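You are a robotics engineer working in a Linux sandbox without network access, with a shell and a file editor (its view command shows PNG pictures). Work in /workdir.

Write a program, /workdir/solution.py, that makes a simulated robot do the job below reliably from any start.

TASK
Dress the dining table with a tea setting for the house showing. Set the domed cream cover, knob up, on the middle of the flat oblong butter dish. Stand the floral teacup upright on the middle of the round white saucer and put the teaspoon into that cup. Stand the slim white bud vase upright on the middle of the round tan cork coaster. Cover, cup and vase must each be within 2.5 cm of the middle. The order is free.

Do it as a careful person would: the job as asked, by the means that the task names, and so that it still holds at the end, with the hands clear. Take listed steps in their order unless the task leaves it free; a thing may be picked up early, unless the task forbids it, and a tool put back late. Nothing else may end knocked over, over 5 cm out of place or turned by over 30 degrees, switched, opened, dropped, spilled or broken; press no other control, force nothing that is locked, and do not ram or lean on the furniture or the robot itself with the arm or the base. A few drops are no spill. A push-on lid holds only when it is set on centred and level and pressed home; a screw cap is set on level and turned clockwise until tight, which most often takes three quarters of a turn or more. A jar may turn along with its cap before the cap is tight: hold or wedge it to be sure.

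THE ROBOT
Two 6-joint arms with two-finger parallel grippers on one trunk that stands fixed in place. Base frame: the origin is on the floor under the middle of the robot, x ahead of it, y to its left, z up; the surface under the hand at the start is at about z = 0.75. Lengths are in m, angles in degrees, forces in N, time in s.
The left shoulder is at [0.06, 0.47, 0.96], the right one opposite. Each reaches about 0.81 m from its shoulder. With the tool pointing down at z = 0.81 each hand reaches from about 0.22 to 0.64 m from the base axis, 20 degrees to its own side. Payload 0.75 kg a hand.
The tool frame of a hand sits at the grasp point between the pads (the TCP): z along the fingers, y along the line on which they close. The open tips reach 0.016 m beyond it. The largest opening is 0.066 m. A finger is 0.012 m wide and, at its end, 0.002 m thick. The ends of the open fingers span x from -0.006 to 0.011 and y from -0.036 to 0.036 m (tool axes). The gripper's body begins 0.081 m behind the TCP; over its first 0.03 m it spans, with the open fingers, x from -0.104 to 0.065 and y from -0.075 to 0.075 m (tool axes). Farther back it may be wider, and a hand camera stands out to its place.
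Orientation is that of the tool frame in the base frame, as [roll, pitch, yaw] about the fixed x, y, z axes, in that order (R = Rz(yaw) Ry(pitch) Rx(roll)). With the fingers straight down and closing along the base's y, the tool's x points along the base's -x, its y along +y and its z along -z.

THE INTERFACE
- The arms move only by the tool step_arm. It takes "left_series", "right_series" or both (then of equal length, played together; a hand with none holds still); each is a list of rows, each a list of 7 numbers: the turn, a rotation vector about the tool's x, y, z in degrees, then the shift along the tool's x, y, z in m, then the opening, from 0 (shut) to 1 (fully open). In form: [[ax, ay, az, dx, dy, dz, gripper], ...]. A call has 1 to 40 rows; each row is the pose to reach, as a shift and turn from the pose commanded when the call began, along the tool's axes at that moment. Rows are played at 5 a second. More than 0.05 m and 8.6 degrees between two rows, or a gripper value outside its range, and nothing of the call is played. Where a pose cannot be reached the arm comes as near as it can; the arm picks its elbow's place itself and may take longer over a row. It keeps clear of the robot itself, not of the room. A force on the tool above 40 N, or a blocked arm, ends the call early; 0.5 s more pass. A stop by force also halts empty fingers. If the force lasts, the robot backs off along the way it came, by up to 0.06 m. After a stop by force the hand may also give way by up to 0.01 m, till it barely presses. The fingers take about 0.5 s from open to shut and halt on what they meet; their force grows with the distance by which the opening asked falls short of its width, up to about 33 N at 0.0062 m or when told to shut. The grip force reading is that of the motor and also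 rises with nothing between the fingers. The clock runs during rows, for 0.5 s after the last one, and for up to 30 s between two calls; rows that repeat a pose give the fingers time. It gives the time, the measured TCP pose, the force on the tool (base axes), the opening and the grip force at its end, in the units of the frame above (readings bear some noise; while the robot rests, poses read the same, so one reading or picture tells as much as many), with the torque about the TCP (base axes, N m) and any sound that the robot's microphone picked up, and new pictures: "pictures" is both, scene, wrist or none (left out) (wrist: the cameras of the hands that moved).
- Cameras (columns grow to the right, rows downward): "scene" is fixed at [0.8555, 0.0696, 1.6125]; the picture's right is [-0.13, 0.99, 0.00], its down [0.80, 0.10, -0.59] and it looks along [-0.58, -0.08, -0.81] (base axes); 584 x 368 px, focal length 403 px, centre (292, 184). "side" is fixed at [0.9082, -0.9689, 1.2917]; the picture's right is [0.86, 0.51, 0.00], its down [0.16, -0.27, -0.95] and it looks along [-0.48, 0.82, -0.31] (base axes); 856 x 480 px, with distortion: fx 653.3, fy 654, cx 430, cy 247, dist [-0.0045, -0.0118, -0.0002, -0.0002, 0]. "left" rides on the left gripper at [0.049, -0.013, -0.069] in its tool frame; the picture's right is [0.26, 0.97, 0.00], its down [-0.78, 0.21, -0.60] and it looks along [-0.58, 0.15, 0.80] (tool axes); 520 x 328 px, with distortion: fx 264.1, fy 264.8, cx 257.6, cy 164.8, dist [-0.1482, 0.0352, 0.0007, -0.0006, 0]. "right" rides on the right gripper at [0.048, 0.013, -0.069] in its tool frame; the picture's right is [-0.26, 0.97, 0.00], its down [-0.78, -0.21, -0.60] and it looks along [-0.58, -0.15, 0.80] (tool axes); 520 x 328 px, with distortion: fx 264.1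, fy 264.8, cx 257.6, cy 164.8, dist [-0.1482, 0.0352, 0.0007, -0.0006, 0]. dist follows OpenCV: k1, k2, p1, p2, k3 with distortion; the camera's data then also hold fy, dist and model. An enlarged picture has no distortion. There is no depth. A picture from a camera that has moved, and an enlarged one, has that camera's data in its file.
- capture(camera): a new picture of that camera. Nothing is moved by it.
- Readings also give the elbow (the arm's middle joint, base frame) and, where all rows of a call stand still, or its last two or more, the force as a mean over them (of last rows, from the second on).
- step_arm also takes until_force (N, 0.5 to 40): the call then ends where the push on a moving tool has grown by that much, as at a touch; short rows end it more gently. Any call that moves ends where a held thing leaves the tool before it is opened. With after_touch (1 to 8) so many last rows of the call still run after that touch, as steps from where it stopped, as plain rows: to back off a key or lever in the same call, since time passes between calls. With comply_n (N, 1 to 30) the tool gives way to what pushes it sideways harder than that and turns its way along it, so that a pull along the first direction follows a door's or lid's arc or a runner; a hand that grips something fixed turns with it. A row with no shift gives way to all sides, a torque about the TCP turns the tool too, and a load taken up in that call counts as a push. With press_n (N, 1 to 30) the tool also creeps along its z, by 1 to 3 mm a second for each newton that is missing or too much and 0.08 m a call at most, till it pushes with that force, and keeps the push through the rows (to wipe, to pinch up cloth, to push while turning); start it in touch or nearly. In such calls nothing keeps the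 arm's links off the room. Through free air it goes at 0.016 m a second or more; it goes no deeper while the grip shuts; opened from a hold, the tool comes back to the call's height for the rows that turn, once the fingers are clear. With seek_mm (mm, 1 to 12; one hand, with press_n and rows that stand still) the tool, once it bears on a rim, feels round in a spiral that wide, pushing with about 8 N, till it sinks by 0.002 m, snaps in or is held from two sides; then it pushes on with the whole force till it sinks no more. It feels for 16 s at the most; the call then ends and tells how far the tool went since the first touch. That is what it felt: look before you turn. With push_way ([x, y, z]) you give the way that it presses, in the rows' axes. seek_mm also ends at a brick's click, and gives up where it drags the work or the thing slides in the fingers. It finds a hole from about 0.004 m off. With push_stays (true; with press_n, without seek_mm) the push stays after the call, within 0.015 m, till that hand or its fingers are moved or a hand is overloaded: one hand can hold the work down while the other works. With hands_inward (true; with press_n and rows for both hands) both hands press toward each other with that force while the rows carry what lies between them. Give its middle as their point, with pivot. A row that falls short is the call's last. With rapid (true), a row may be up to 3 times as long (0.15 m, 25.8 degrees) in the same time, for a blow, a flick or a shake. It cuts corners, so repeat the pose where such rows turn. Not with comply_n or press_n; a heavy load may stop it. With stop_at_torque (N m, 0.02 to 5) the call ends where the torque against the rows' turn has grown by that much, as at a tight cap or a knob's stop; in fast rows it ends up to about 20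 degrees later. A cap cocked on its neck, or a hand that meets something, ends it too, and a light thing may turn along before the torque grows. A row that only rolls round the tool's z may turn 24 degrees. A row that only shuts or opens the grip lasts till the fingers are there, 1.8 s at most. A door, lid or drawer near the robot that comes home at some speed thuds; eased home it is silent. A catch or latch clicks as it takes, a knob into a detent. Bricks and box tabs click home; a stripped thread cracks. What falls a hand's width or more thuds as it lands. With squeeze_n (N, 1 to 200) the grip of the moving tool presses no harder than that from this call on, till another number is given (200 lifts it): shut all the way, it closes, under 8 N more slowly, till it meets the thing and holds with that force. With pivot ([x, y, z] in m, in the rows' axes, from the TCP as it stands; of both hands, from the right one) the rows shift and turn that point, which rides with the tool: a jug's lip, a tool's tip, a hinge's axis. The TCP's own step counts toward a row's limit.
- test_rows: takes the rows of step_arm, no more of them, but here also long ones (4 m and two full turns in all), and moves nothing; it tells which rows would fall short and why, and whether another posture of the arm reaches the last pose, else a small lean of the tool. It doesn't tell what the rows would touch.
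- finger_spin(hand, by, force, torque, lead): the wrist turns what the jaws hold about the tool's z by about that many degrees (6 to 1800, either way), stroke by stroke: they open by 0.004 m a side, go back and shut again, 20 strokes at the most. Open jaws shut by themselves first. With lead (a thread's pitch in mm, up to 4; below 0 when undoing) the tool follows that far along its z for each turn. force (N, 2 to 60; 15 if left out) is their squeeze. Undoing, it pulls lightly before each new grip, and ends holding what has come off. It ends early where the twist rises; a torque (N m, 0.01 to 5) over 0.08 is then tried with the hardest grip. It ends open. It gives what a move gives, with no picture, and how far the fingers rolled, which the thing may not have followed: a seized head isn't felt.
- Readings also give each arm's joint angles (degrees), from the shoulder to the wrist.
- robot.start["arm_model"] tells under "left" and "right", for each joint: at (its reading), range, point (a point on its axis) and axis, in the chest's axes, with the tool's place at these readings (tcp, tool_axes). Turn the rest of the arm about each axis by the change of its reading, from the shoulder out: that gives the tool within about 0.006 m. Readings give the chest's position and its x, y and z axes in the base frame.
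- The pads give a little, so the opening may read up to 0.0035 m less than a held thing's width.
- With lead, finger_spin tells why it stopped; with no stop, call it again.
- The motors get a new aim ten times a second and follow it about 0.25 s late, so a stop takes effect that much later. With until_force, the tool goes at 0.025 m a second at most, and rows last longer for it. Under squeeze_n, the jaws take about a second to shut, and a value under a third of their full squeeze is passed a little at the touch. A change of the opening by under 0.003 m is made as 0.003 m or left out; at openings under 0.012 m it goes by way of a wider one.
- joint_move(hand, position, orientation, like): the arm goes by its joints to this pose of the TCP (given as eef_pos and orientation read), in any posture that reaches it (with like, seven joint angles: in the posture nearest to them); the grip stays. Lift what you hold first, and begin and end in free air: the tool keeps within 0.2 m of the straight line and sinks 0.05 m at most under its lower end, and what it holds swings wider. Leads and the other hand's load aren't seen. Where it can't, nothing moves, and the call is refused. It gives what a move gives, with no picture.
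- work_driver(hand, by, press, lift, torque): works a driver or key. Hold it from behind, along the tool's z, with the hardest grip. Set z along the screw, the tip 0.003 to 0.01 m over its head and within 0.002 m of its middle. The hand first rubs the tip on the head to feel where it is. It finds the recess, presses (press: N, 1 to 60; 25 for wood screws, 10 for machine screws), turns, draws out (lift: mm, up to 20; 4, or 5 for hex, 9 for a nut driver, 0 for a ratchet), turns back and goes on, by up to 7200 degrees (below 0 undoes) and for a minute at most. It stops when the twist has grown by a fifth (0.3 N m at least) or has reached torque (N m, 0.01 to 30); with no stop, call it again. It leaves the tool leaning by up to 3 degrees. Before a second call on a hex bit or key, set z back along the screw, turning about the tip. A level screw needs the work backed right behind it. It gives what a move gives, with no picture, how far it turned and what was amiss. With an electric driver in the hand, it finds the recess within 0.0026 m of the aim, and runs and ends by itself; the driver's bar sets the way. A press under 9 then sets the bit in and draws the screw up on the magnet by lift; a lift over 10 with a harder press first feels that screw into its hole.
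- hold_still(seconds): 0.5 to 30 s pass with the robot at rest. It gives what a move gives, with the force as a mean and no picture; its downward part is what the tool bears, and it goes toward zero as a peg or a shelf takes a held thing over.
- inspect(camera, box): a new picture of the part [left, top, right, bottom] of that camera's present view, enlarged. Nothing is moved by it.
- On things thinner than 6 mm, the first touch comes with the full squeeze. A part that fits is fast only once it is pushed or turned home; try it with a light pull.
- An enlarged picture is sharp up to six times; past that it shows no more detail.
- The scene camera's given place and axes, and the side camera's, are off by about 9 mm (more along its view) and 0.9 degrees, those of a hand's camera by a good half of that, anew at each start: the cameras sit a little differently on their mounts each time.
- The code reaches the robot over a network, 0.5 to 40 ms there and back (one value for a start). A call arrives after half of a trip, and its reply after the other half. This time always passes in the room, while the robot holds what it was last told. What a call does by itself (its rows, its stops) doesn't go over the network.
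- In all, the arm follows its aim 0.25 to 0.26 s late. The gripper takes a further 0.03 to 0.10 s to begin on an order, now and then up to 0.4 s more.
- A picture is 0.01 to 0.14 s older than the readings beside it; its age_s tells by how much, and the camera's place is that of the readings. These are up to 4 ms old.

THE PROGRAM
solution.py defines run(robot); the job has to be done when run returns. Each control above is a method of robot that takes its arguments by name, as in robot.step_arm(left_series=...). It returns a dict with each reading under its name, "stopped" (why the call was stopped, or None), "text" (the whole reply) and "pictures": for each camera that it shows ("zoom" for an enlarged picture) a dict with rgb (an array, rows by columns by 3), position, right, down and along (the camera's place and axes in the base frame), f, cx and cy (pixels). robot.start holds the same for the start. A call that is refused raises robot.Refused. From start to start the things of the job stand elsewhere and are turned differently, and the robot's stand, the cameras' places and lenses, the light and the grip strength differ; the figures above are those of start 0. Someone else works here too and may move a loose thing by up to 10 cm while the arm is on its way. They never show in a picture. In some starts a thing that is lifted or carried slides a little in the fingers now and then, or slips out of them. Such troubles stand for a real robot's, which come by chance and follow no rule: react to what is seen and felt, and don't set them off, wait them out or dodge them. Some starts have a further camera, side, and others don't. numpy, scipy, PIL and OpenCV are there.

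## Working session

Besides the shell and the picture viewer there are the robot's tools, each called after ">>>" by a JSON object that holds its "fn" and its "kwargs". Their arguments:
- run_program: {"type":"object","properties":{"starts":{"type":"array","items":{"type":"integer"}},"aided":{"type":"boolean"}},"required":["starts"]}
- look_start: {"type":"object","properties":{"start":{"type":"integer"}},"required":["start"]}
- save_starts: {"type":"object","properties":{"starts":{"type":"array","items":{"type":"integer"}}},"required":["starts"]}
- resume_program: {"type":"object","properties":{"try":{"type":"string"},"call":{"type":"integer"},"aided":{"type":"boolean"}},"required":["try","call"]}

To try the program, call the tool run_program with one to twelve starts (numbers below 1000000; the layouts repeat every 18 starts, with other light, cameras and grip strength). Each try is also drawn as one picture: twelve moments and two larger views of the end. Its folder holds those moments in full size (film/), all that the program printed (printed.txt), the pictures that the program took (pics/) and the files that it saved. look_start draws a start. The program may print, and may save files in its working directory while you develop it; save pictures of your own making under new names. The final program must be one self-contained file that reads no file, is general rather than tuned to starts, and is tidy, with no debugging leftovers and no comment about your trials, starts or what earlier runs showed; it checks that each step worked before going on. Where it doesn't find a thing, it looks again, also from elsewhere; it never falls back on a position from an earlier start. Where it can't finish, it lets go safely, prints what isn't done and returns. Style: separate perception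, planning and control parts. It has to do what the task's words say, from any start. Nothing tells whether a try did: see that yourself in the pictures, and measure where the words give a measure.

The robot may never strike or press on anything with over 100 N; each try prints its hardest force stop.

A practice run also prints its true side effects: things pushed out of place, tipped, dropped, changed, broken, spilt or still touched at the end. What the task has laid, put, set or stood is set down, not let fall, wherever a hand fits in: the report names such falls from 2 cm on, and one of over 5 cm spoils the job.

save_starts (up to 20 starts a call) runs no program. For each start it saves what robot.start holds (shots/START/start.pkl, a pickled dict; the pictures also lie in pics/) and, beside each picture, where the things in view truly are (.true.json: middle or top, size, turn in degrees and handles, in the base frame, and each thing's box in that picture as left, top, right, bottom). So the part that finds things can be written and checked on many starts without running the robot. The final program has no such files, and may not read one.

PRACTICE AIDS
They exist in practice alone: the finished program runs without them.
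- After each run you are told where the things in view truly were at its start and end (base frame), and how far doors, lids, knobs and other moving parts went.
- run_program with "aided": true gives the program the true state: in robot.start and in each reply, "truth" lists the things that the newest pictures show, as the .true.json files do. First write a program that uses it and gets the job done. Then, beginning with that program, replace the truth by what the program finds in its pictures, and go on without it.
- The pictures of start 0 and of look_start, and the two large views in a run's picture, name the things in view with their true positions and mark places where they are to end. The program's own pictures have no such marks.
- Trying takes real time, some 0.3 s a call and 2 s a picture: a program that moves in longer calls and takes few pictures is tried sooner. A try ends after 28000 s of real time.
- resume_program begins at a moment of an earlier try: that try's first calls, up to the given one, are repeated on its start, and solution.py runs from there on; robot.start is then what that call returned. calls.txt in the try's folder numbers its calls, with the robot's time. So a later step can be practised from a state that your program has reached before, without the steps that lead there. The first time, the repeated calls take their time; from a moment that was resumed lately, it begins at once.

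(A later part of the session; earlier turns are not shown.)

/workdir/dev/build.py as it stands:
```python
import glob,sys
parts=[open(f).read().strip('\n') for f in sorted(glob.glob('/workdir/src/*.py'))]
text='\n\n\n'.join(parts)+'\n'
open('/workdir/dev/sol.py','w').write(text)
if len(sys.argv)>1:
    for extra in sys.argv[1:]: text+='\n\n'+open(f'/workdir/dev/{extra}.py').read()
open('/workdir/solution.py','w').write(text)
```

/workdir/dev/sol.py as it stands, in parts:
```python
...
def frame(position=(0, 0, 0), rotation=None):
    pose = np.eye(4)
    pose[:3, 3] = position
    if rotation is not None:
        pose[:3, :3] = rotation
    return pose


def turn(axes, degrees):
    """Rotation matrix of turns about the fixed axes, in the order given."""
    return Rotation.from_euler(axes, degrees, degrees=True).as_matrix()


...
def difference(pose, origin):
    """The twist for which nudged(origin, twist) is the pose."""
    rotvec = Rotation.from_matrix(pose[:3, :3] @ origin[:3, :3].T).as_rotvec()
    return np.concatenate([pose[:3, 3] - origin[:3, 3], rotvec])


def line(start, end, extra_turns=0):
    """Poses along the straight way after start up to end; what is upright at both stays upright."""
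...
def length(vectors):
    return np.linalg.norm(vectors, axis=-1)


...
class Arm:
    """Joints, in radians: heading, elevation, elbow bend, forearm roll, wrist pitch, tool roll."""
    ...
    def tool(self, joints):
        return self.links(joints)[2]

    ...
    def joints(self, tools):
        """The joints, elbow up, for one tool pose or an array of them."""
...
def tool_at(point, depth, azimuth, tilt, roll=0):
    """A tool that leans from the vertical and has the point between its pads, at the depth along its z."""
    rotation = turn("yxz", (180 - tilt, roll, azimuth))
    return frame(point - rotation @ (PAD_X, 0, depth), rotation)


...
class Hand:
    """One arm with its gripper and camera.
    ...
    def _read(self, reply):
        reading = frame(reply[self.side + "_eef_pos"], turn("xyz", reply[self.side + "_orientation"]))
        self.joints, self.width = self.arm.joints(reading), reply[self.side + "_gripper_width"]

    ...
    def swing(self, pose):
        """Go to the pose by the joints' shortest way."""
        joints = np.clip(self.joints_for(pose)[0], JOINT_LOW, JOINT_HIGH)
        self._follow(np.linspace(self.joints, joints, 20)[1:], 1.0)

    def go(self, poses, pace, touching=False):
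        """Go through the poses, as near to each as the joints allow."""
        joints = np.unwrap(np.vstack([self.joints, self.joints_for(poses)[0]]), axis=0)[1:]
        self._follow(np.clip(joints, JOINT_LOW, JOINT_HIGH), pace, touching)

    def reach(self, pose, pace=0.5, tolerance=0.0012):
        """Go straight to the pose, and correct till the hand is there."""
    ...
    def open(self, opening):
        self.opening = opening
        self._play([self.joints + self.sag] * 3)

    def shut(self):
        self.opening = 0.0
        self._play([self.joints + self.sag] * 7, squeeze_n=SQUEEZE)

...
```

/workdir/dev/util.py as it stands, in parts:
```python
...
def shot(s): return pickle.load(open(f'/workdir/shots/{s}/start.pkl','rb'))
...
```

>>> {"fn": "run_program", "kwargs": {"starts": [7,8,9,10,11,12], "aided": true}}

```text
start 7: the program ran to its end; ended at 507 s after 322 calls; force stops 7, the hardest at 40 N; side effects: none; picture: runs/009_start7/film.png
truly, at the start (base frame, m): butter dish lid middle [0.537, 0.187, 0.787], turned 90.0 degrees; butter dish top [0.574, -0.064, 0.756], turned 84.0 degrees; floral teacup middle [0.38, 0.136, 0.783], turned 0.0 degrees; saucer top [0.363, -0.024, 0.755], turned 103.0 degrees; teaspoon middle [0.347, -0.163, 0.757], turned -178.0 degrees; bud vase middle [0.564, -0.222, 0.825], turned 8.0 degrees; coaster top [0.428, -0.266, 0.756], turned 100.0 degrees; gold-rimmed saucer middle [0.363, -0.024, 0.759], turned 103.0 degrees; coaster middle [0.428, -0.266, 0.753], turned 100.0 degrees; butter dish middle [0.574, -0.064, 0.758], turned 84.0 degrees
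truly, at the end (base frame, m): butter dish lid middle [0.575, -0.066, 0.794], turned 84.0 degrees; butter dish top [0.574, -0.064, 0.756], turned 84.0 degrees; floral teacup middle [0.376, -0.024, 0.788], turned 2.0 degrees; saucer top [0.363, -0.024, 0.755], turned 103.0 degrees; teaspoon middle [0.389, -0.008, 0.811], turned -150.0 degrees; bud vase middle [0.428, -0.265, 0.831], turned -4.0 degrees; coaster top [0.428, -0.266, 0.756], turned 100.0 degrees; coaster middle [0.428, -0.266, 0.753], turned 100.0 degrees
the left arm stopped: stopped in row 4 (left hand): the force on the tool passed its limit at 40 N (the readings are from after the stop); the commanded pose is now the measured one
the left hand does not get where it is sent
the left arm stopped: stopped in row 3 (left hand): the force on the tool passed its limit at 40 N (the readings are from after the stop); the commanded pose is now the measured one
the left arm stopped: stopped in row 4 (left hand): the force on the tool passed its limit at 40 N (the readings are from after the stop); the commanded pose is now the measured one
the left arm stopped: stopped in row 4 (left hand): the force on the tool passed its limit at 40 N (the readings are from after the stop); the commanded pose is now the measured one
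the left arm stopped: stopped in row 4 (left hand): the force on the tool passed its limit at 40 N (the readings are from after the stop); the commanded pose is now the measured one
the left arm stopped: stopped in row 3 (left hand): the force on the tool passed its limit at 40 N (the readings are from after the stop); the commanded pose is now the measured one
the left arm stopped: stopped in row 3 (left hand): the force on the tool passed its limit at 40 N (the readings are from after the stop); the commanded pose is now the measured one
the table has changed on the way with the spoon
done: set the cover on the butter dish
done: stand the cup on the saucer
done: put the spoon into the cup
done: stand the vase on the coaster
end: cover 2 cup 1 spoon 21 vase 1
looks 61 cpu 92

start 8: the program ran to its end; ended at 300 s after 190 calls; force stops 0; side effects: none; picture: runs/009_start8/film.png
truly, at the start (base frame, m): butter dish lid middle [0.511, 0.257, 0.787], turned 90.0 degrees; butter dish top [0.582, -0.093, 0.756], turned 87.0 degrees; floral teacup middle [0.301, 0.218, 0.783], turned 0.0 degrees; saucer top [0.366, -0.019, 0.755], turned 4.0 degrees; teaspoon middle [0.388, -0.15, 0.757], turned -172.0 degrees; bud vase middle [0.592, -0.29, 0.825], turned 162.0 degrees; coaster top [0.413, -0.302, 0.756], turned 163.0 degrees; gold-rimmed saucer middle [0.366, -0.019, 0.759], turned 4.0 degrees; coaster middle [0.413, -0.302, 0.753], turned 163.0 degrees; butter dish middle [0.582, -0.093, 0.758], turned 87.0 degrees
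truly, at the end (base frame, m): butter dish lid middle [0.586, -0.09, 0.794], turned 87.0 degrees; butter dish top [0.582, -0.093, 0.756], turned 87.0 degrees; floral teacup middle [0.38, -0.019, 0.788], turned 2.0 degrees; saucer top [0.366, -0.019, 0.755], turned 4.0 degrees; teaspoon middle [0.394, -0.01, 0.81], turned -164.0 degrees; bud vase middle [0.412, -0.302, 0.831], turned 144.0 degrees; coaster top [0.413, -0.302, 0.756], turned 163.0 degrees; coaster middle [0.413, -0.302, 0.753], turned 163.0 degrees
done: set the cover on the butter dish
done: stand the cup on the saucer
done: put the spoon into the cup
done: stand the vase on the coaster
end: cover 5 cup 1 spoon 17 vase 1
looks 41 cpu 66

start 9: the program ran to its end; ended at 503 s after 265 calls; force stops 0; side effects: none; picture: runs/009_start9/film.png
truly, at the start (base frame, m): butter dish lid middle [0.705, 0.13, 0.787], turned 90.0 degrees; butter dish top [0.59, -0.042, 0.756], turned 90.0 degrees; floral teacup middle [0.428, 0.163, 0.783], turned 0.0 degrees; saucer top [0.44, -0.012, 0.755], turned 0.0 degrees; teaspoon middle [0.321, -0.168, 0.757], turned 109.0 degrees; bud vase middle [0.587, -0.192, 0.825], turned 31.0 degrees; coaster top [0.444, -0.235, 0.756], turned 34.0 degrees; coaster middle [0.444, -0.235, 0.753], turned 34.0 degrees; gold-rimmed saucer middle [0.44, -0.012, 0.759], turned 0.0 degrees; butter dish middle [0.59, -0.042, 0.758], turned 90.0 degrees
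truly, at the end (base frame, m): butter dish lid middle [0.594, -0.043, 0.794], turned 89.0 degrees; butter dish top [0.59, -0.042, 0.756], turned 90.0 degrees; floral teacup middle [0.446, -0.011, 0.788], turned 14.0 degrees; saucer top [0.44, -0.012, 0.755], turned 0.0 degrees; teaspoon middle [0.46, -0.004, 0.81], turned -161.0 degrees; bud vase middle [0.444, -0.235, 0.831], turned 37.0 degrees; coaster top [0.444, -0.235, 0.756], turned 34.0 degrees; coaster middle [0.444, -0.235, 0.753], turned 34.0 degrees
the table has changed on the way to the spoon
done: set the cover on the butter dish
done: stand the cup on the saucer
NOT done: put the spoon into the cup
done: stand the vase on the coaster
end: cover 4 cup 8 spoon 16 vase 0
looks 50 cpu 194

start 10: the program ran to its end; ended at 300 s after 189 calls; force stops 0; side effects: none; picture: runs/009_start10/film.png
truly, at the start (base frame, m): butter dish lid middle [0.634, 0.251, 0.787], turned 90.0 degrees; butter dish top [0.59, 0.041, 0.756], turned 90.0 degrees; floral teacup middle [0.457, 0.249, 0.783], turned 0.0 degrees; saucer top [0.366, 0.062, 0.755], turned 147.0 degrees; teaspoon middle [0.348, -0.109, 0.757], turned -148.0 degrees; bud vase middle [0.588, -0.134, 0.825], turned -85.0 degrees; coaster top [0.404, -0.251, 0.756], turned -140.0 degrees; coaster middle [0.404, -0.251, 0.753], turned -140.0 degrees; gold-rimmed saucer middle [0.366, 0.062, 0.759], turned 147.0 degrees; butter dish middle [0.59, 0.041, 0.758], turned 90.0 degrees
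truly, at the end (base frame, m): butter dish lid middle [0.593, 0.04, 0.794], turned 90.0 degrees; butter dish top [0.59, 0.041, 0.756], turned 90.0 degrees; floral teacup middle [0.375, 0.071, 0.788], turned -3.0 degrees; saucer top [0.366, 0.062, 0.755], turned 147.0 degrees; teaspoon middle [0.377, 0.097, 0.81], turned -122.0 degrees; bud vase middle [0.403, -0.251, 0.831], turned -90.0 degrees; coaster top [0.404, -0.251, 0.756], turned -140.0 degrees; coaster middle [0.404, -0.251, 0.753], turned -140.0 degrees
done: set the cover on the butter dish
done: stand the cup on the saucer
done: put the spoon into the cup
done: stand the vase on the coaster
end: cover 3 cup 11 spoon 26 vase 1
looks 41 cpu 72

start 11: the program ran to its end; ended at 248 s after 156 calls; force stops 0; side effects: none; picture: runs/009_start11/film.png
truly, at the start (base frame, m): butter dish lid middle [0.562, 0.286, 0.787], turned 90.0 degrees; butter dish top [0.59, -0.02, 0.756], turned 90.0 degrees; floral teacup middle [0.332, 0.23, 0.783], turned 0.0 degrees; saucer top [0.338, 0.027, 0.755], turned 65.0 degrees; teaspoon middle [0.42, -0.1, 0.757], turned 0.0 degrees; bud vase middle [0.508, -0.289, 0.825], turned 77.0 degrees; coaster top [0.379, -0.3, 0.756], turned -12.0 degrees; gold-rimmed saucer middle [0.338, 0.027, 0.759], turned 65.0 degrees; coaster middle [0.379, -0.3, 0.753], turned -12.0 degrees; butter dish middle [0.59, -0.02, 0.758], turned 90.0 degrees
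truly, at the end (base frame, m): butter dish lid middle [0.591, -0.02, 0.794], turned 90.0 degrees; butter dish top [0.59, -0.02, 0.756], turned 90.0 degrees; floral teacup middle [0.353, 0.025, 0.788], turned -2.0 degrees; saucer top [0.338, 0.027, 0.755], turned 65.0 degrees; teaspoon middle [0.32, 0.048, 0.81], turned -50.0 degrees; bud vase middle [0.379, -0.3, 0.831], turned 79.0 degrees; coaster top [0.379, -0.3, 0.756], turned -12.0 degrees; coaster middle [0.379, -0.3, 0.753], turned -12.0 degrees
done: set the cover on the butter dish
done: stand the cup on the saucer
done: put the spoon into the cup
done: stand the vase on the coaster
end: cover 1 cup 2 spoon 40 vase 0
looks 33 cpu 59

start 12: the program ran to its end; ended at 258 s after 165 calls; force stops 0; side effects: none; picture: runs/009_start12/film.png
truly, at the start (base frame, m): butter dish lid middle [0.54, 0.31, 0.787], turned 90.0 degrees; butter dish top [0.582, 0.119, 0.756], turned 83.0 degrees; floral teacup middle [0.331, 0.404, 0.783], turned 0.0 degrees; saucer top [0.39, 0.156, 0.755], turned 0.0 degrees; teaspoon middle [0.331, 0.035, 0.757], turned -179.0 degrees; bud vase middle [0.565, -0.044, 0.825], turned -167.0 degrees; coaster top [0.362, -0.072, 0.756], turned 150.0 degrees; coaster middle [0.362, -0.072, 0.753], turned 150.0 degrees; gold-rimmed saucer middle [0.39, 0.156, 0.759], turned 0.0 degrees; butter dish middle [0.582, 0.119, 0.758], turned 83.0 degrees
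truly, at the end (base frame, m): butter dish lid middle [0.583, 0.119, 0.794], turned 83.0 degrees; butter dish top [0.582, 0.119, 0.756], turned 83.0 degrees; floral teacup middle [0.403, 0.152, 0.788], turned -10.0 degrees; saucer top [0.39, 0.156, 0.755], turned 0.0 degrees; teaspoon middle [0.401, 0.182, 0.81], turned -114.0 degrees; bud vase middle [0.362, -0.072, 0.831], turned -178.0 degrees; coaster top [0.362, -0.072, 0.756], turned 150.0 degrees
the table has changed on the way to the cup
done: set the cover on the butter dish
done: stand the cup on the saucer
done: put the spoon into the cup
done: stand the vase on the coaster
end: cover 1 cup 2 spoon 30 vase 0
looks 36 cpu 53
```

```bash
cd /workdir; grep -n -E "plan|SETBACK|STOPPED|MOVED|shut|open|put_back" runs/009_start7/log.txt | cut -c1-190 | head -50; echo; grep -B22 -m1 "STOPPED" runs/009_start7/log.txt | cut -c1-200
```

```text
12:[6 9s] plan cover left goal [525. 150. 750.] tilt 0 top 0.86 q [-35.  26.  39.   2.  77.  39.] cpu 0.3
25:[22 57s] shut width 20.7 z 821.1 cpu 0.0
27:[23 60s] MOVED cover [0.536, 0.187, 0.788] -> [0.534, 0.188, 0.816] yaw 90.0 90.0 tilt 1
31:[25 60s] plan cover left goal [525. 150. 750.] tilt 0 top 0.86 q [-35.  25.  38.   1.  77.  39.] cpu 0.1
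41:[34 72s] open width 51.7 z 822.8 cpu 0.0
51:[41 81s] plan cover left goal [575. -64. 756.] tilt 50 top 0.86 q [-45.  14.  28.  -9.  27.  12.] cpu 0.0
64:[58 107s] shut width 22.4 z 822.2 cpu 0.0
66:[59 110s] MOVED cover [0.522, 0.15, 0.787] -> [0.52, 0.151, 0.816] yaw 61.0 60.0 tilt 1
70:[61 110s] plan cover left goal [575. -64. 756.] tilt 49 top 0.86 q [-46.  13.  26.  -5.  29.   9.] cpu 0.0
74:[66 118s] STOPPED stopped in row 4 (left hand): the force on the tool passed its limit at 40 N (the readings are from after the stop); the commanded pose is now the measured one | time: 1
75:[66 118s] SETBACK in reach the left arm stopped: stopped in row 4 (left hand): the force on the tool passed its limit at 40 N (the readings are from after the stop); the commanded pose is
76:[66 118s] SETBACK in bring the left arm stopped: stopped in row 4 (left hand): the force on the tool passed its limit at 40 N (the readings are from after the stop); the commanded pose is
77:[67 120s] shut width 22.4 z 829.0 cpu 0.0
81:[70 123s] plan cover left goal [577. -64. 756.] tilt 47 top 0.86 q [-45.  11.  21.  -5.  34.   9.] cpu 0.0
90:[83 139s] SETBACK in reach the left hand does not get where it is sent
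91:[83 139s] SETBACK in set_down the left hand does not get where it is sent
92:[84 140s] shut width 22.4 z 852.4 cpu 0.0
93:[85 142s] STOPPED stopped in row 3 (left hand): the force on the tool passed its limit at 40 N (the readings are from after the stop); the commanded pose is now the measured one | time: 1
94:[86 143s] shut width 22.4 z 838.2 cpu 0.0
95:[87 144s] STOPPED stopped in row 4 (left hand): the force on the tool passed its limit at 40 N (the readings are from after the stop); the commanded pose is now the measured one | time: 1
96:[88 146s] shut width 22.4 z 833.8 cpu 0.0
97:[92 168s] put_back ok cpu 0.0
98:[93 169s] open width 52.6 z 822.7 cpu 0.0
105:[99 177s] plan cover left goal [575. -64. 756.] tilt 50 top 0.86 q [-45.  14.  28.  -9.  27.  12.] cpu 0.0
118:[114 202s] shut width 22.4 z 822.6 cpu 0.0
120:[115 205s] MOVED cover [0.533, 0.159, 0.787] -> [0.53, 0.159, 0.814] yaw 64.0 64.0 tilt 1
124:[117 205s] plan cover left goal [576. -64. 756.] tilt 49 top 0.86 q [-45.  13.  26.  -7.  29.  10.] cpu 0.0
128:[125 218s] STOPPED stopped in row 4 (left hand): the force on the tool passed its limit at 40 N (the readings are from after the stop); the commanded pose is now the measured one | time:
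129:[125 218s] SETBACK in reach the left arm stopped: stopped in row 4 (left hand): the force on the tool passed its limit at 40 N (the readings are from after the stop); the commanded pose 
130:[125 218s] SETBACK in bring the left arm stopped: stopped in row 4 (left hand): the force on the tool passed its limit at 40 N (the readings are from after the stop); the commanded pose 
131:[126 220s] shut width 22.4 z 839.4 cpu 0.0
132:[127 222s] STOPPED stopped in row 4 (left hand): the force on the tool passed its limit at 40 N (the readings are from after the stop); the commanded pose is now the measured one | time:
133:[128 224s] shut width 22.4 z 833.6 cpu 0.0
137:[131 226s] plan cover left goal [577. -63. 756.] tilt 48 top 0.87 q [-45.  11.  22.  -7.  32.  11.] cpu 0.0
138:[132 227s] STOPPED stopped in row 3 (left hand): the force on the tool passed its limit at 40 N (the readings are from after the stop); the commanded pose is now the measured one | time:
139:[132 227s] SETBACK in bring the left arm stopped: stopped in row 3 (left hand): the force on the tool passed its limit at 40 N (the readings are from after the stop); the commanded pose 
140:[133 229s] shut width 22.4 z 843.2 cpu 0.0
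144:[136 231s] plan cover left goal [577. -64. 756.] tilt 48 top 0.87 q [-45.  12.  24.  -5.  31.  10.] cpu 0.0
145:[137 233s] STOPPED stopped in row 3 (left hand): the force on the tool passed its limit at 40 N (the readings are from after the stop); the commanded pose is now the measured one | time:
146:[137 233s] SETBACK in bring the left arm stopped: stopped in row 3 (left hand): the force on the tool passed its limit at 40 N (the readings are from after the stop); the commanded pose 
147:[138 234s] shut width 22.4 z 844.5 cpu 0.0
148:[142 255s] put_back ok cpu 0.0
149:[143 256s] open width 52.6 z 824.9 cpu 0.0
156:[149 264s] plan cover left goal [575. -64. 756.] tilt 50 top 0.86 q [-45.  14.  29.  -9.  26.  13.] cpu 0.0
169:[167 293s] shut width 22.0 z 822.5 cpu 0.0
171:[168 296s] MOVED cover [0.542, 0.185, 0.787] -> [0.538, 0.183, 0.818] yaw 68.0 68.0 tilt 0
175:[170 296s] plan cover left goal [576. -64. 756.] tilt 49 top 0.86 q [-46.  13.  26.  -7.  28.  10.] cpu 0.0
185:[183 315s] open width 51.5 z 828.0 cpu 0.0
196:[191 326s] plan cup left goal [367. -22. 755.] tilt 10 top 0.85 q [-51.  30.  49.  -9.  68. -20.] cpu 0.0
209:[207 351s] shut width 3.2 z 810.5 cpu 0.0

[44 88s] LOOK 10 dis:98/96 sau:99/91 coa:84/78 vas:83/84 cup:81/- spo:75/73 cov:95/89
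[44 88s]     left corr [ 2.5 -2.5 -0.5 -0.2  0.1 -0.2] w 51.7
[44 88s]     err [0.9 0.4 0. ] 
[46 93s] reach miss [-0.  -0.4  0.8  0.   0.1 -0.1] cpu 0.0
[48 93s] LOOK 11 dis:98/97 sau:99/90 coa:85/68 vas:83/80 cup:82/- spo:75/65 cov:95/89
[48 93s]     left corr [ 0.   0.1  1.2  0.1  0.2 -0.2] w 51.7
[48 93s]     err [0.9 0.5 0. ] 
[53 102s] reach miss [ 1.  -0.5  0.9 -0.1  0.1  0.1] cpu 0.0
[55 102s] LOOK 12 dis:98/- sau:98/80 coa:83/62 vas:83/82 cup:76/- spo:79/67 cov:93/79
[55 102s]     left corr [-0.7  1.4  0.7  0.  -0.1  0. ] w 51.7
[55 102s]     err [0.9 0.4 0. ] 
[57 105s] reach miss [ 0.4 -0.8  0.3 -0.2 -0.1 -0.1] cpu 0.0
[58 107s] shut width 22.4 z 822.2 cpu 0.0
[58 107s] pick_up ok cpu 2.3
[59 110s] MOVED cover [0.522, 0.15, 0.787] -> [0.52, 0.151, 0.816] yaw 61.0 60.0 tilt 1
[61 110s] LOOK 13 dis:99/- sau:99/91 coa:86/82 vas:83/- cup:74/- spo:75/67 cov:91/84
[61 110s]     left corr [-0.8  0.4 -1.1 -0.3 -0.1  0.2] w 22.4 grip [ 0.8 -1.   0.6] [ 0.1 -0.4  0.3] tilt 0.7
[61 110s]     err [1.4 0.5 0. ] cov[ 1.2  0.  -1.5]t1
[61 110s] plan cover left goal [575. -64. 756.] tilt 49 top 0.86 q [-46.  13.  26.  -5.  29.   9.] cpu 0.0
[64 115s] LOOK 14 dis:94/- sau:-/- coa:93/- vas:88/99 cup:-/- spo:83/- cov:85/84
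[64 115s]     left corr [-1.9  0.3  0.2  0.2 -0.1  0.6] w 22.4 grip [0.7 0.2 0.3] [-0.1  0.6  0.3] tilt 2.0
[64 115s]     err [ 1.7  0.2 -0. ] coa[-4.8 -1.   0. ] cov[ 0.  -0.1 -1.5]t2
[66 118s] STOPPED stopped in row 4 (left hand): the force on the tool passed its limit at 40 N (the readings are from after the stop); the commanded pose is now the measured one | time: 118.5 left_eef
```

View /workdir/runs/009_start7/film.png

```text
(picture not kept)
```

```bash
cd /workdir; grep "STOPPED" runs/009_start7/log.txt | sed 's/.*| //' | cut -c1-260; sed -n '62,95p' runs/009_start7/calls.txt | cut -c1-220; sed -n '77,92p' runs/009_start7/log.txt | cut -c1-200
```

```text
time: 118.5 left_eef_pos: [0.5696, -0.0626, 0.8289] left_orientation: [178.3, 47.4, 127.6] left_ft_force: [7.9, -8.7, -0.9] left_ft_torque: [0.15, 0.06, 0.01] left_gripper_width: 0.0224 left_grip_force: 33.6 left_joint angles: [45.3, 65.5, 0.0, 37.1, 6.9, 30.3
time: 141.5 left_eef_pos: [0.5733, -0.0654, 0.833] left_orientation: [178.9, 45.9, 128.8] left_ft_force: [-6.5, 6.5, -0.4] left_ft_torque: [0.12, 0.03, 0.01] left_gripper_width: 0.0224 left_grip_force: 33.3 left_joint angles: [45.4, 69.0, 0.0, 28.6, 5.0, 36.7,
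time: 144.5 left_eef_pos: [0.5704, -0.0617, 0.8346] left_orientation: [178.1, 44.9, 128.2] left_ft_force: [-23.4, 23.2, 0.3] left_ft_torque: [-0.25, -0.19, 0.05] left_gripper_width: 0.0224 left_grip_force: 33.0 left_joint angles: [45.5, 67.3, 0.0, 31.3, 4.4, 3
time: 218.5 left_eef_pos: [0.5724, -0.0642, 0.8391] left_orientation: [178.9, 48.2, 127.7] left_ft_force: [-8.3, 7.0, -0.5] left_ft_torque: [-0.13, -0.28, 0.04] left_gripper_width: 0.0224 left_grip_force: 33.0 left_joint angles: [45.0, 65.5, 0.0, 35.7, 8.3, 31
time: 221.6 left_eef_pos: [0.5669, -0.0591, 0.8319] left_orientation: [179.3, 46.5, 127.9] left_ft_force: [-19.7, 20.0, 2.6] left_ft_torque: [0.34, 0.22, -0.06] left_gripper_width: 0.0224 left_grip_force: 33.3 left_joint angles: [45.0, 64.4, 0.0, 38.5, 8.5, 31
time: 227.2 left_eef_pos: [0.5649, -0.0562, 0.8417] left_orientation: [179.6, 44.6, 128.4] left_ft_force: [-22.2, 20.4, -0.4] left_ft_torque: [-0.19, -0.27, 0.04] left_gripper_width: 0.0224 left_grip_force: 32.8 left_joint angles: [45.0, 63.6, 0.0, 37.2, 7.4, 
time: 232.6 left_eef_pos: [0.5598, -0.0503, 0.8419] left_orientation: [179.9, 42.1, 128.7] left_ft_force: [-23.2, 22.5, 0.2] left_ft_torque: [-0.18, -0.27, 0.06] left_gripper_width: 0.0224 left_grip_force: 33.0 left_joint angles: [45.0, 62.5, 0.0, 38.2, 6.8, 3
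62 115.2 s step_arm
63 115.3 s inspect
64 115.3 s capture
65 117.2 s step_arm
66 118.5 s step_arm
67 120.5 s step_arm
68 122.8 s step_arm
69 122.8 s capture
70 122.8 s capture
71 124.8 s step_arm
72 124.8 s inspect
73 124.8 s capture
74 127.0 s step_arm
75 129.1 s step_arm
76 130.6 s step_arm
77 130.6 s inspect
78 130.6 s capture
79 132.9 s step_arm
80 134.4 s step_arm
81 135.7 s step_arm
82 137.2 s step_arm
83 138.6 s step_arm
84 140.5 s step_arm
85 141.5 s step_arm
86 143.4 s step_arm
87 144.5 s step_arm
88 146.4 s step_arm
89 153.2 s step_arm
90 157.4 s step_arm
91 165.9 s step_arm
92 168.0 s step_arm
93 169.1 s step_arm
94 172.8 s step_arm
95 176.9 s step_arm
[67 120s] shut width 22.4 z 829.0 cpu 0.0
[70 123s] LOOK 15 dis:96/- sau:-/- coa:83/- vas:85/99 cup:81/- spo:75/- cov:87/91
[70 123s]     left corr [-0.8 -0.1  0.4 -0.1  0.1 -0. ] w 22.4 grip [ 0.2 -2.  -0.2] [-1.1  0.1  1.2] tilt 0.8
[70 123s]     err [ 0.9  0.3 -0. ] coa[-3.9 -1.1 -0. ] cov[-0.2 -0.6 -0.8]t1
[70 123s] plan cover left goal [577. -64. 756.] tilt 47 top 0.86 q [-45.  11.  21.  -5.  34.   9.] cpu 0.0
[73 125s] LOOK 16 dis:93/- sau:-/- coa:94/- vas:89/99 cup:-/- spo:-/- cov:91/83
[73 125s]     left corr [-0.   0.1 -0.3  0.  -0.1  0. ] w 22.4 grip [-0.2 -0.5  0.3] [ 0.2 -0.1 -0.1] tilt 0.2
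[73 125s]     err [ 1.1  0.3 -0. ] coa[-5.  -0.8  0. ] cov[-0.3 -0.6 -2.3]t1
[76 131s] reach miss [ 0.6  1.   0.6 -0.  -0.1 -0.1] cpu 0.0
[78 131s] LOOK 17 dis:94/- sau:-/- coa:90/- vas:89/99 cup:-/- spo:83/- cov:87/84
[78 131s]     left corr [-0.4  0.1 -0.1 -0.  -0.1 -0. ] w 22.4 grip [-0.  -0.3  0. ] [0.  0.1 0.1] tilt 0.3
[78 131s]     err [ 1.2  0.6 -0. ] coa[-5.  -1.5  0. ]
[78 131s] bring ok cpu 1.0
[83 139s] SETBACK in reach the left hand does not get where it is sent
[83 139s] SETBACK in set_down the left hand does not get where it is sent
[84 140s] shut width 22.4 z 852.4 cpu 0.0
```

```bash
cd /workdir && cat dev/t_plan.py; python3 - <<'EOF'
import sys; sys.path.insert(0,'dev')
from util import *
a=Arm(shot(7),'left'); print(a.upper,a.fore,a.hand,a.shoulder)
for p,o in [([0.5696, -0.0626, 0.8289],[178.3, 47.4, 127.6]),([0.5733, -0.0654, 0.833],[178.9, 45.9, 128.8]),([0.5598, -0.0503, 0.8419],[179.9, 42.1, 128.7])]:
    print(np.degrees(a.joints(frame(p,turn('xyz',o)))).round(1))
EOF
grep -h " plan " runs/008_start*/log.txt runs/009_start*/log.txt | grep -v none | awk -F'q \\[' '{print $2}' | tr -d ']' | awk '{print int($3/5)*5}' | sort -n | uniq -c | tr '\n' ';'
cat > dev/x_stop.py <<'EOF'
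def run(robot):
    np.set_printoptions(suppress=True,precision=2,linewidth=200)
    h=Hand(robot,'left')
    def at(d,tilt): return tool_at((0.06+d*np.cos(-0.6),0.47+d*np.sin(-0.6),0.97),0,-34,tilt)
    def settle(T):
        h.swing(T); h.reach(T); print('sag',np.degrees(h.sag),'q',np.degrees(h.joints))
    settle(at(0.5,10))
    h.shut(); print('empty width',h.width); h.open(0.066)
    for k in range(2):
        before=h.command
        r=robot.step_arm(left_series=[[0,0,0,0.01*i,0,0,1] for i in range(1,6)],until_force=0.5); h._read(r)
        print(r['stopped'], r['left_eef_pos'], 'cmd was',before[:3,3]*1e3,'sag cart',difference(h.arm.tool(h.joints+h.sag),h.arm.tool(h.joints))[:3]*1e3)
        if k==0: print(r['text'])
        h.command=h.arm.tool(h.joints+h.sag)
        r=robot.hold_still(seconds=2); print(' later',r['left_eef_pos'])
        r=robot.step_arm(left_series=[[0,0,0,0,0,0,1]]*3); print(' zero rows',r['left_eef_pos'])
        for _ in range(2): settle(at(0.45,10)); settle(at(0.5,10))
    for d in (0.55,0.58,0.60,0.62,0.635):
        for pace in (0.6,0.2):
            try:
                h.reach(at(d,15),0.3,0.004); h.go(line(h.pose,at(d-0.015,15)),pace); f=robot.hold_still(seconds=0.5)['left_ft_force']; h.go(line(h.pose,at(d,15)),pace); g=robot.hold_still(seconds=0.5)['left_ft_force']
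                print(d,pace,'bend',np.degrees(h.joints[2]).round(),length(f).round(),length(g).round())
            except Setback as e: print(d,pace,np.degrees(h.joints[2]).round(),str(e)[:60])
EOF
python3 dev/build.py x_stop
```

```text
from util import *
import sol
sol.true_mount=lambda p,m,o:m
np.set_printoptions(suppress=True,precision=2,linewidth=200)
for s in range(int(sys.argv[1]),int(sys.argv[2])):
    r=type('R',(),{'start':shot(s)}); hands={h:Hand(r,h) for h in HANDS}; sc=Scene(r,hands); sc.poses=layout(s)
    sc.table_points=np.vstack([carry(pose, 0.8 * SHAPES[name].corners)[:, :2] for name, pose in sc.poses.items()])
    line_=f'{s:2d}'
    for name in BASES:
        for leg in range(3):
            t=time.time(); P=Planner(sc); pl=P.plan(name,sc.poses[name],P.all_grasps(name))
            if not pl: line_+=f' | {name} NONE {time.time()-t:.0f}s'; break
            hand,g,goal,path=pl; tl=lambda T:round(180-tilt_of(T))
            top=max(lowest(name,T@inverse(g)) for T in path)-TABLE_Z
            done=apart(goal,sc.poses[BASES[name]])<(0.06 if name=='spoon' else 0.001)
            line_+=f" | {name[:3]} {hand.side[0]} t{tl(sc.poses[name]@g)}/{tl(goal@g)} h{top*100:.0f} {time.time()-t:.0f}s"+('' if done else f' via {goal[:2,3]}')
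            sc.poses={**sc.poses,name:goal}
            if done: break
    print(line_,flush=True)
0.30589001291313844 0.2999288582314147 0.19982695013435997 [0.06 0.47 0.96]
[-45.3  13.2  25.9  -7.   30.2  10.9]
[-45.4   9.9  17.7  -5.2  36.5   8.2]
[-45.   16.4  27.2  -6.8  37.5  10. ]
      3 20;      9 25;     10 30;      8 35;     16 40;     16 45;      8 50;      1 55;     12 60;      7 65;      5 70;      1 75;      3 80;      7 85;      6 90;      3 95;      6 100;      2 110;
```

>>> {"fn": "run_program", "kwargs": {"starts": [7], "aided": true}}

```text
start 7: the program ran to its end; ended at 178 s after 99 calls; force stops 0; side effects: none; picture: runs/010_start7/film.png
truly, at the start (base frame, m): butter dish lid middle [0.537, 0.187, 0.787], turned 90.0 degrees; butter dish top [0.574, -0.064, 0.756], turned 84.0 degrees; floral teacup middle [0.38, 0.136, 0.783], turned 0.0 degrees; saucer top [0.363, -0.024, 0.755], turned 103.0 degrees; teaspoon middle [0.347, -0.163, 0.757], turned -178.0 degrees; bud vase middle [0.564, -0.222, 0.825], turned 8.0 degrees; coaster top [0.428, -0.266, 0.756], turned 100.0 degrees; gold-rimmed saucer middle [0.363, -0.024, 0.759], turned 103.0 degrees; coaster middle [0.428, -0.266, 0.753], turned 100.0 degrees; butter dish middle [0.574, -0.064, 0.758], turned 84.0 degrees
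truly, at the end (base frame, m): butter dish lid middle [0.537, 0.187, 0.787], turned 90.0 degrees; butter dish top [0.574, -0.064, 0.756], turned 84.0 degrees; floral teacup middle [0.38, 0.136, 0.783], turned 0.0 degrees; saucer top [0.363, -0.024, 0.755], turned 103.0 degrees; teaspoon middle [0.347, -0.163, 0.757], turned -178.0 degrees; bud vase middle [0.564, -0.222, 0.825], turned 8.0 degrees; coaster top [0.428, -0.266, 0.756], turned 100.0 degrees; butter dish middle [0.574, -0.064, 0.758], turned 84.0 degrees; gold-rimmed saucer middle [0.363, -0.024, 0.759], turned 103.0 degrees; coaster middle [0.428, -0.266, 0.753], turned 100.0 degrees
got [0.4756, 0.1852, 0.9702] cmd was [476.92 183.6  985.79] sag cart [ 0.11 -1.25 11.27]
time: 17.9
left_eef_pos: [0.4756, 0.1852, 0.9702]
left_orientation: [180.0, 10.4, 146.0]
left_ft_force: [-7.6, 4.3, -6.2]
left_ft_torque: [-0.1, -0.3, -0.02]
left_gripper_width: 0.0659
left_grip_force: 0.1
left_joint angles: [34.4, 22.9, 0.0, 76.0, -0.1, 70.8, 0.4]
left_elbow: [0.2011, 0.3731, 1.2129]
right_eef_pos: [0.3152, -0.1617, 1.0775]
right_orientation: [-179.7, -0.5, -179.9]
right_ft_force: [-0.5, 0.9, 0.2]
right_ft_torque: [-0.03, -0.04, -0.04]
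right_gripper_width: 0.0659
right_grip_force: 0.0
right_joint angles: [50.3, 8.5, 0.0, 75.8, 0.2, 96.2, 50.1]
right_elbow: [0.126, -0.3901, 1.248]
left joints allow a turn about the tool's z of: [170.0, -170.0]
chest position: [0.0, 0.0, 0.96]
chest axes: [[1.0, 0.0, 0.0], [0.0, 1.0, 0.0], [0.0, 0.0, 1.0]]
stopped in row 1 (left hand): the force on the tool changed by as much as was asked; the commanded pose now lies on the row's line, as far along as the tool got
 later [0.4755, 0.1854, 0.9715]
 zero rows [0.4756, 0.1853, 0.9718]
sag [ 0.3   1.17  0.51 -1.1  -0.79  0.45] q [-34.29  65.52  79.19  -0.04  66.23  -0.37]
sag [ 0.31  0.87  0.78 -1.24 -1.03  0.51] q [-34.44  55.78  64.42   0.08  71.46  -0.46]
sag [ 0.33  0.88  0.48 -1.25 -0.65  0.53] q [-34.38  65.48  78.9   -0.04  66.38  -0.36]
sag [ 0.32  0.78  0.41 -1.25 -0.75  0.52] q [-34.38  55.97  64.69   0.07  71.38  -0.4 ]
stopped in row 1 (left hand): the force on the tool changed by as much as was asked; the commanded pose now lies on the row's line, as far along as the tool got [0.4733, 0.1873, 0.9673] cmd was [474.49 185.03 975.94] sag cart [-0.14 -1.44  4.95]
 later [0.4737, 0.1871, 0.9682]
 zero rows [0.4738, 0.187, 0.9685]
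sag [ 0.41  0.54  0.68 -1.43 -0.93  0.81] q [-34.42  65.54  79.17   0.19  66.47  -0.49]
sag [ 0.28  0.76  1.02 -1.38 -1.06  0.53] q [-34.39  55.78  64.03   0.27  71.55  -0.37]
sag [ 0.33  0.54  0.64 -1.33 -1.02  0.64] q [-34.42  65.58  79.19   0.17  66.19  -0.38]
sag [ 0.17  1.06  0.97 -1.16 -1.03  0.42] q [-34.34  55.77  64.56   0.06  71.31  -0.36]
0.55 0.6 bend 54.0 13.0 8.0
0.55 0.2 bend 53.0 3.0 3.0
0.58 0.6 bend 40.0 9.0 3.0
0.58 0.2 bend 41.0 13.0 15.0
0.6 0.6 bend 27.0 20.0 24.0
0.6 0.2 bend 27.0 25.0 5.0
0.62 0.6 12.0 the left hand does not get where it is sent
0.62 0.2 5.0 the left hand does not get where it is sent
0.635 0.6 11.0 the left hand does not get where it is sent
0.635 0.2 12.0 the left hand does not get where it is sent
```

```bash
cd /workdir && grep "empty" runs/010_start7/printed.txt; grep -n -E "plan|SETBACK|MOVED|open|find spoon|LOOK" runs/009_start9/log.txt | cut -c1-170 | sed -n '28,75p'
```

```text
empty width 0.0
75:[75 131s] MOVED cup [0.428, 0.164, 0.784] -> [0.426, 0.165, 0.821] yaw 0.0 0.0 tilt 2
76:[77 131s] LOOK 13 dis:95/- sau:98/- coa:93/- vas:75/- spo:85/- cov:81/- cup:88/91
79:[77 131s] plan cup left goal [443. -15. 755.] tilt 9 top 0.85 q [-47.  27.  43.  -7.  68. -40.] cpu 0.0
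80:[80 135s] LOOK 14 dis:98/- sau:93/99 coa:97/- vas:-/- spo:81/- cov:92/- cup:70/91
84:[83 138s] LOOK 15 dis:99/- sau:93/99 coa:97/- vas:-/- spo:80/- cov:94/- cup:69/86
89:[87 144s] open width 36.1 z 827.4 cpu 0.0
91:[89 144s] LOOK 16 dis:98/97 sau:94/84 coa:97/- vas:-/- spo:79/- cov:93/79 cup:37/66
96:[95 155s] find spoon spots 4 -> [ 326. -170.  750.] 0.72 cpu 3.0
97:[95 155s] LOOK 17 dis:93/94/96 sau:97/98/95 coa:93/78/94 vas:76/76/92 spo:84/48/72 cov:81/85/92 cup:77/72/84
101:[95 155s] plan spoon right goal [474.  -1. 810.] tilt 26 top 0.93 q [ 52.  27.  40. -15.  58.  48.] cpu 0.1
102:[98 168s] LOOK 18 dis:94/- sau:97/- coa:90/99 vas:79/- spo:85/86 cov:79/- cup:78/-
106:[101 171s] LOOK 19 dis:94/- sau:97/- coa:82/94 vas:81/- spo:86/89 cov:81/- cup:77/-
109:[102 175s] MOVED spoon [0.321, -0.168, 0.757] -> [0.333, -0.083, 0.757] yaw 109.0 107.0 tilt 18
111:[107 176s] find spoon spots 4 -> [338. -86. 750.] 0.77 cpu 2.5
112:[107 176s] LOOK 20 dis:94/- sau:98/- coa:83/- vas:80/- spo:71/- cov:80/- cup:73/-
115:[107 176s] SETBACK in pick_up the table has changed on the way to the spoon
116:[113 191s] find spoon spots 4 -> [340. -84. 750.] 0.71 cpu 3.0
117:[113 191s] LOOK 21 dis:94/92/97 sau:97/97/94 coa:94/81/95 vas:76/76/90 spo:69/58/83 cov:81/84/89 cup:64/72/85
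121:[113 191s] plan spoon right goal [473.   6. 810.] tilt 26 top 0.93 q [ 52.  28.  42. -12.  54.  38.] cpu 0.1
123:[116 204s] LOOK 22 dis:95/98 sau:96/96 coa:81/98 vas:78/- spo:69/83 cov:80/- cup:64/-
128:[119 208s] LOOK 23 dis:95/- sau:97/- coa:79/95 vas:78/- spo:68/95 cov:80/- cup:64/-
133:[122 212s] LOOK 24 dis:95/- sau:97/- coa:79/- vas:80/- spo:63/97 cov:80/- cup:63/-
139:[128 223s] MOVED spoon [0.334, -0.082, 0.757] -> [0.334, -0.083, 0.792] yaw 108.0 107.0 tilt 18
141:[130 223s] LOOK 25 dis:95/- sau:97/- coa:79/- vas:79/- cov:81/- cup:65/- spo:76/98
144:[130 223s] plan spoon right goal [475.  -4. 810.] tilt 29 top 0.93 q [ 52.  30.  48. -21.  52.  58.] cpu 0.1
145:[133 232s] LOOK 26 dis:96/94 sau:95/- coa:84/- vas:-/95 cov:90/78 cup:77/- spo:56/88
149:[137 237s] LOOK 27 dis:96/99 sau:95/- coa:80/- vas:91/94 cov:88/68 cup:74/99 spo:-/93
154:[142 246s] open width 32.5 z 845.4 cpu 0.0
155:[146 246s] find spoon spots 4 -> [470.  -7. 810.] 0.67 cpu 3.2
156:[146 246s] LOOK 28 dis:97/86 sau:95/- coa:80/- vas:88/89 cov:91/68 cup:83/94 spo:45/91
161:[154 259s] find spoon spots 4 -> [466.  -6. 806.] 0.58 cpu 3.1
162:[154 259s] LOOK 29 dis:94/90/96 sau:98/98/95 coa:93/82/96 vas:76/77/90 cov:81/80/93 cup:78/71/80 spo:36/35/79
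166:[154 259s] plan cup none cpu 32.1
167:[154 259s] plan vase right goal [ 448. -238.  756.] tilt 15 top 0.92 q [31. 64. 94. -0. 44. 17.] cpu 0.0
168:[157 298s] LOOK 30 dis:94/- sau:98/- coa:91/- vas:72/97 cov:80/94 cup:77/- spo:41/-
172:[160 300s] LOOK 31 dis:94/- sau:98/- coa:92/- vas:72/97 cov:79/95 cup:78/- spo:42/-
176:[167 309s] LOOK 32 dis:94/- sau:98/- coa:-/- vas:71/91 cov:76/98 cup:76/- spo:48/-
182:[169 314s] MOVED vase [0.587, -0.192, 0.825] -> [0.585, -0.193, 0.859] yaw 31.0 30.0 tilt 1
183:[171 314s] LOOK 33 dis:95/- sau:98/- coa:94/- cov:75/97 cup:76/- spo:47/- vas:74/93
186:[171 314s] plan vase right goal [ 448. -238.  756.] tilt 15 top 0.92 q [31. 63. 94. -1. 44. 18.] cpu 0.0
187:[174 318s] LOOK 34 dis:-/98 sau:93/96 coa:86/- cov:98/73 cup:92/81 spo:-/- vas:97/92
191:[178 322s] LOOK 35 dis:-/96 sau:92/97 coa:85/- cov:97/72 cup:90/- spo:-/- vas:96/92
196:[181 327s] open width 64.2 z 887.8 cpu 0.0
197:[183 327s] LOOK 36 dis:-/96 sau:92/97 coa:84/- cov:99/60 cup:92/- spo:-/- vas:91/92
202:[189 334s] find spoon spots 4 -> [465.  -6. 805.] 0.59 cpu 2.9
203:[189 334s] LOOK 37 dis:95/91/95 sau:98/98/95 coa:91/61/94 cov:82/77/90 cup:77/70/77 spo:48/43/74 vas:77/74/86
207:[189 334s] plan cup none cpu 32.6
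208:[198 376s] find spoon spots 4 -> [539. -52. 756.] 0.70 cpu 3.4
```

```bash
cd /workdir && sed -n '81,96p;156,165p;208,216p' runs/009_start9/log.txt | cut -c1-190; python3 -c "
import cv2,numpy as np
d='runs/009_start9/'
cv2.imwrite('/tmp/m.png',np.vstack([cv2.imread(d+f'look{n}.jpg')[:,:1200] for n in (15,16,28)]))"
```

```text
[80 135s]     left corr [-2.7  2.9  3.2  0.6  0.  -0. ] w 2.1 grip [ 4.1 -2.8 -1.1] [-3.6 -1.6  3.2] tilt 4.8
[80 135s]     err [ 3.2 -4.4 -0. ] cup[ 2.9 -0.9  0.6]t2
[81 138s] reach miss [ 0.8 -0.3  1.2 -0.2 -0.3  0.4] cpu 0.0
[83 138s] LOOK 15 dis:99/- sau:93/99 coa:97/- vas:-/- spo:80/- cov:94/- cup:69/86
[83 138s]     left corr [-0.2  0.1  0.2 -0.  -0.   0.1] w 2.1 grip [ 0.7 -0.9 -1. ] [-0.8 -0.   0.5] tilt 0.7
[83 138s]     err [ 3.  -4.2 -0. ] cup[ 3.8 -0.7  0.3]t5
[83 138s] bring ok cpu 1.0
[85 141s] reach miss [ 0.1  0.4 -0.6  0.1 -0.   0.1] cpu 0.0
[87 144s] open width 36.1 z 827.4 cpu 0.0
[89 144s] find cup spots 4 -> [439.  -8. 756.] 0.55 cpu 0.8
[89 144s] LOOK 16 dis:98/97 sau:94/84 coa:97/- vas:-/- spo:79/- cov:93/79 cup:37/66
[89 144s]     left corr [ 2.6 -1.6 -1.3 -0.3  1.1 -0.1] w 36.1
[89 144s]     err [ 3.3 -4.2 -0. ] cup[ 5.8 -2.4 -1.3]
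[89 144s] set_down ok cpu 1.3
[89 144s] deliver ok cpu 2.8
[95 155s] find spoon spots 4 -> [ 326. -170.  750.] 0.72 cpu 3.0
[146 246s] LOOK 28 dis:97/86 sau:95/- coa:80/- vas:88/89 cov:91/68 cup:83/94 spo:45/91
[146 246s]     right corr [ 0.5  0.4  0.1 -0.   0.2 -0.1] w 32.5
[146 246s]     err [ 3.1 -3.8 -0. ] coa[-3.2 -1.5 -0. ] cup[-18.2 -10.8   0.6] spo[8.3 0.5 0.6]t49
[146 246s] set_down ok cpu 3.8
[146 246s] deliver ok cpu 6.0
[154 259s] find spoon spots 4 -> [466.  -6. 806.] 0.58 cpu 3.1
[154 259s] LOOK 29 dis:94/90/96 sau:98/98/95 coa:93/82/96 vas:76/77/90 cov:81/80/93 cup:78/71/80 spo:36/35/79
[154 259s]     left corr [ 0.5  0.  -0.  -0.   0.  -0. ] w 66.0
[154 259s]     right corr [ 0.4  0.8 -3.1 -0.3 -0.2  0.7] w 66.0
[154 259s]     err [ 3.9 -2.9 -0. ] spo[ 0.   1.7 -0.4]t49
[198 376s] find spoon spots 4 -> [539. -52. 756.] 0.70 cpu 3.4
[198 376s] LOOK 38 dis:95/94/98 sau:97/93/92 coa:90/95/97 cov:83/81/81 cup:79/-/- spo:-/52/72 vas:76/-/90
[198 376s]     left corr [ 2.6 -0.4 -0.1 -0.4  0.  -0.1] w 66.0
[198 376s]     right corr [ 0.4 -0.2 -1.   0.4  0.  -0.4] w 64.2
[198 376s]     err [ 3.8 -2.9 -0. ] spo[ 76.9 -44.4 -46.8]t49
[198 376s] plan cup left goal [444. -15. 755.] tilt 10 top 0.85 q [-46.  29.  48.  -7.  63. -39.] cpu 0.0
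[203 395s] LOOK 39 dis:94/94 sau:97/92 coa:82/86 cov:83/86 cup:76/89 spo:-/48 vas:78/-
[203 395s]     left corr [-0.5  3.3 -0.7 -0.   0.1 -0.2] w 35.9
[203 395s]     err [ 4.4 -3.3 -0. ] spo[ 80.2 -41.8 -46.7]t49
```

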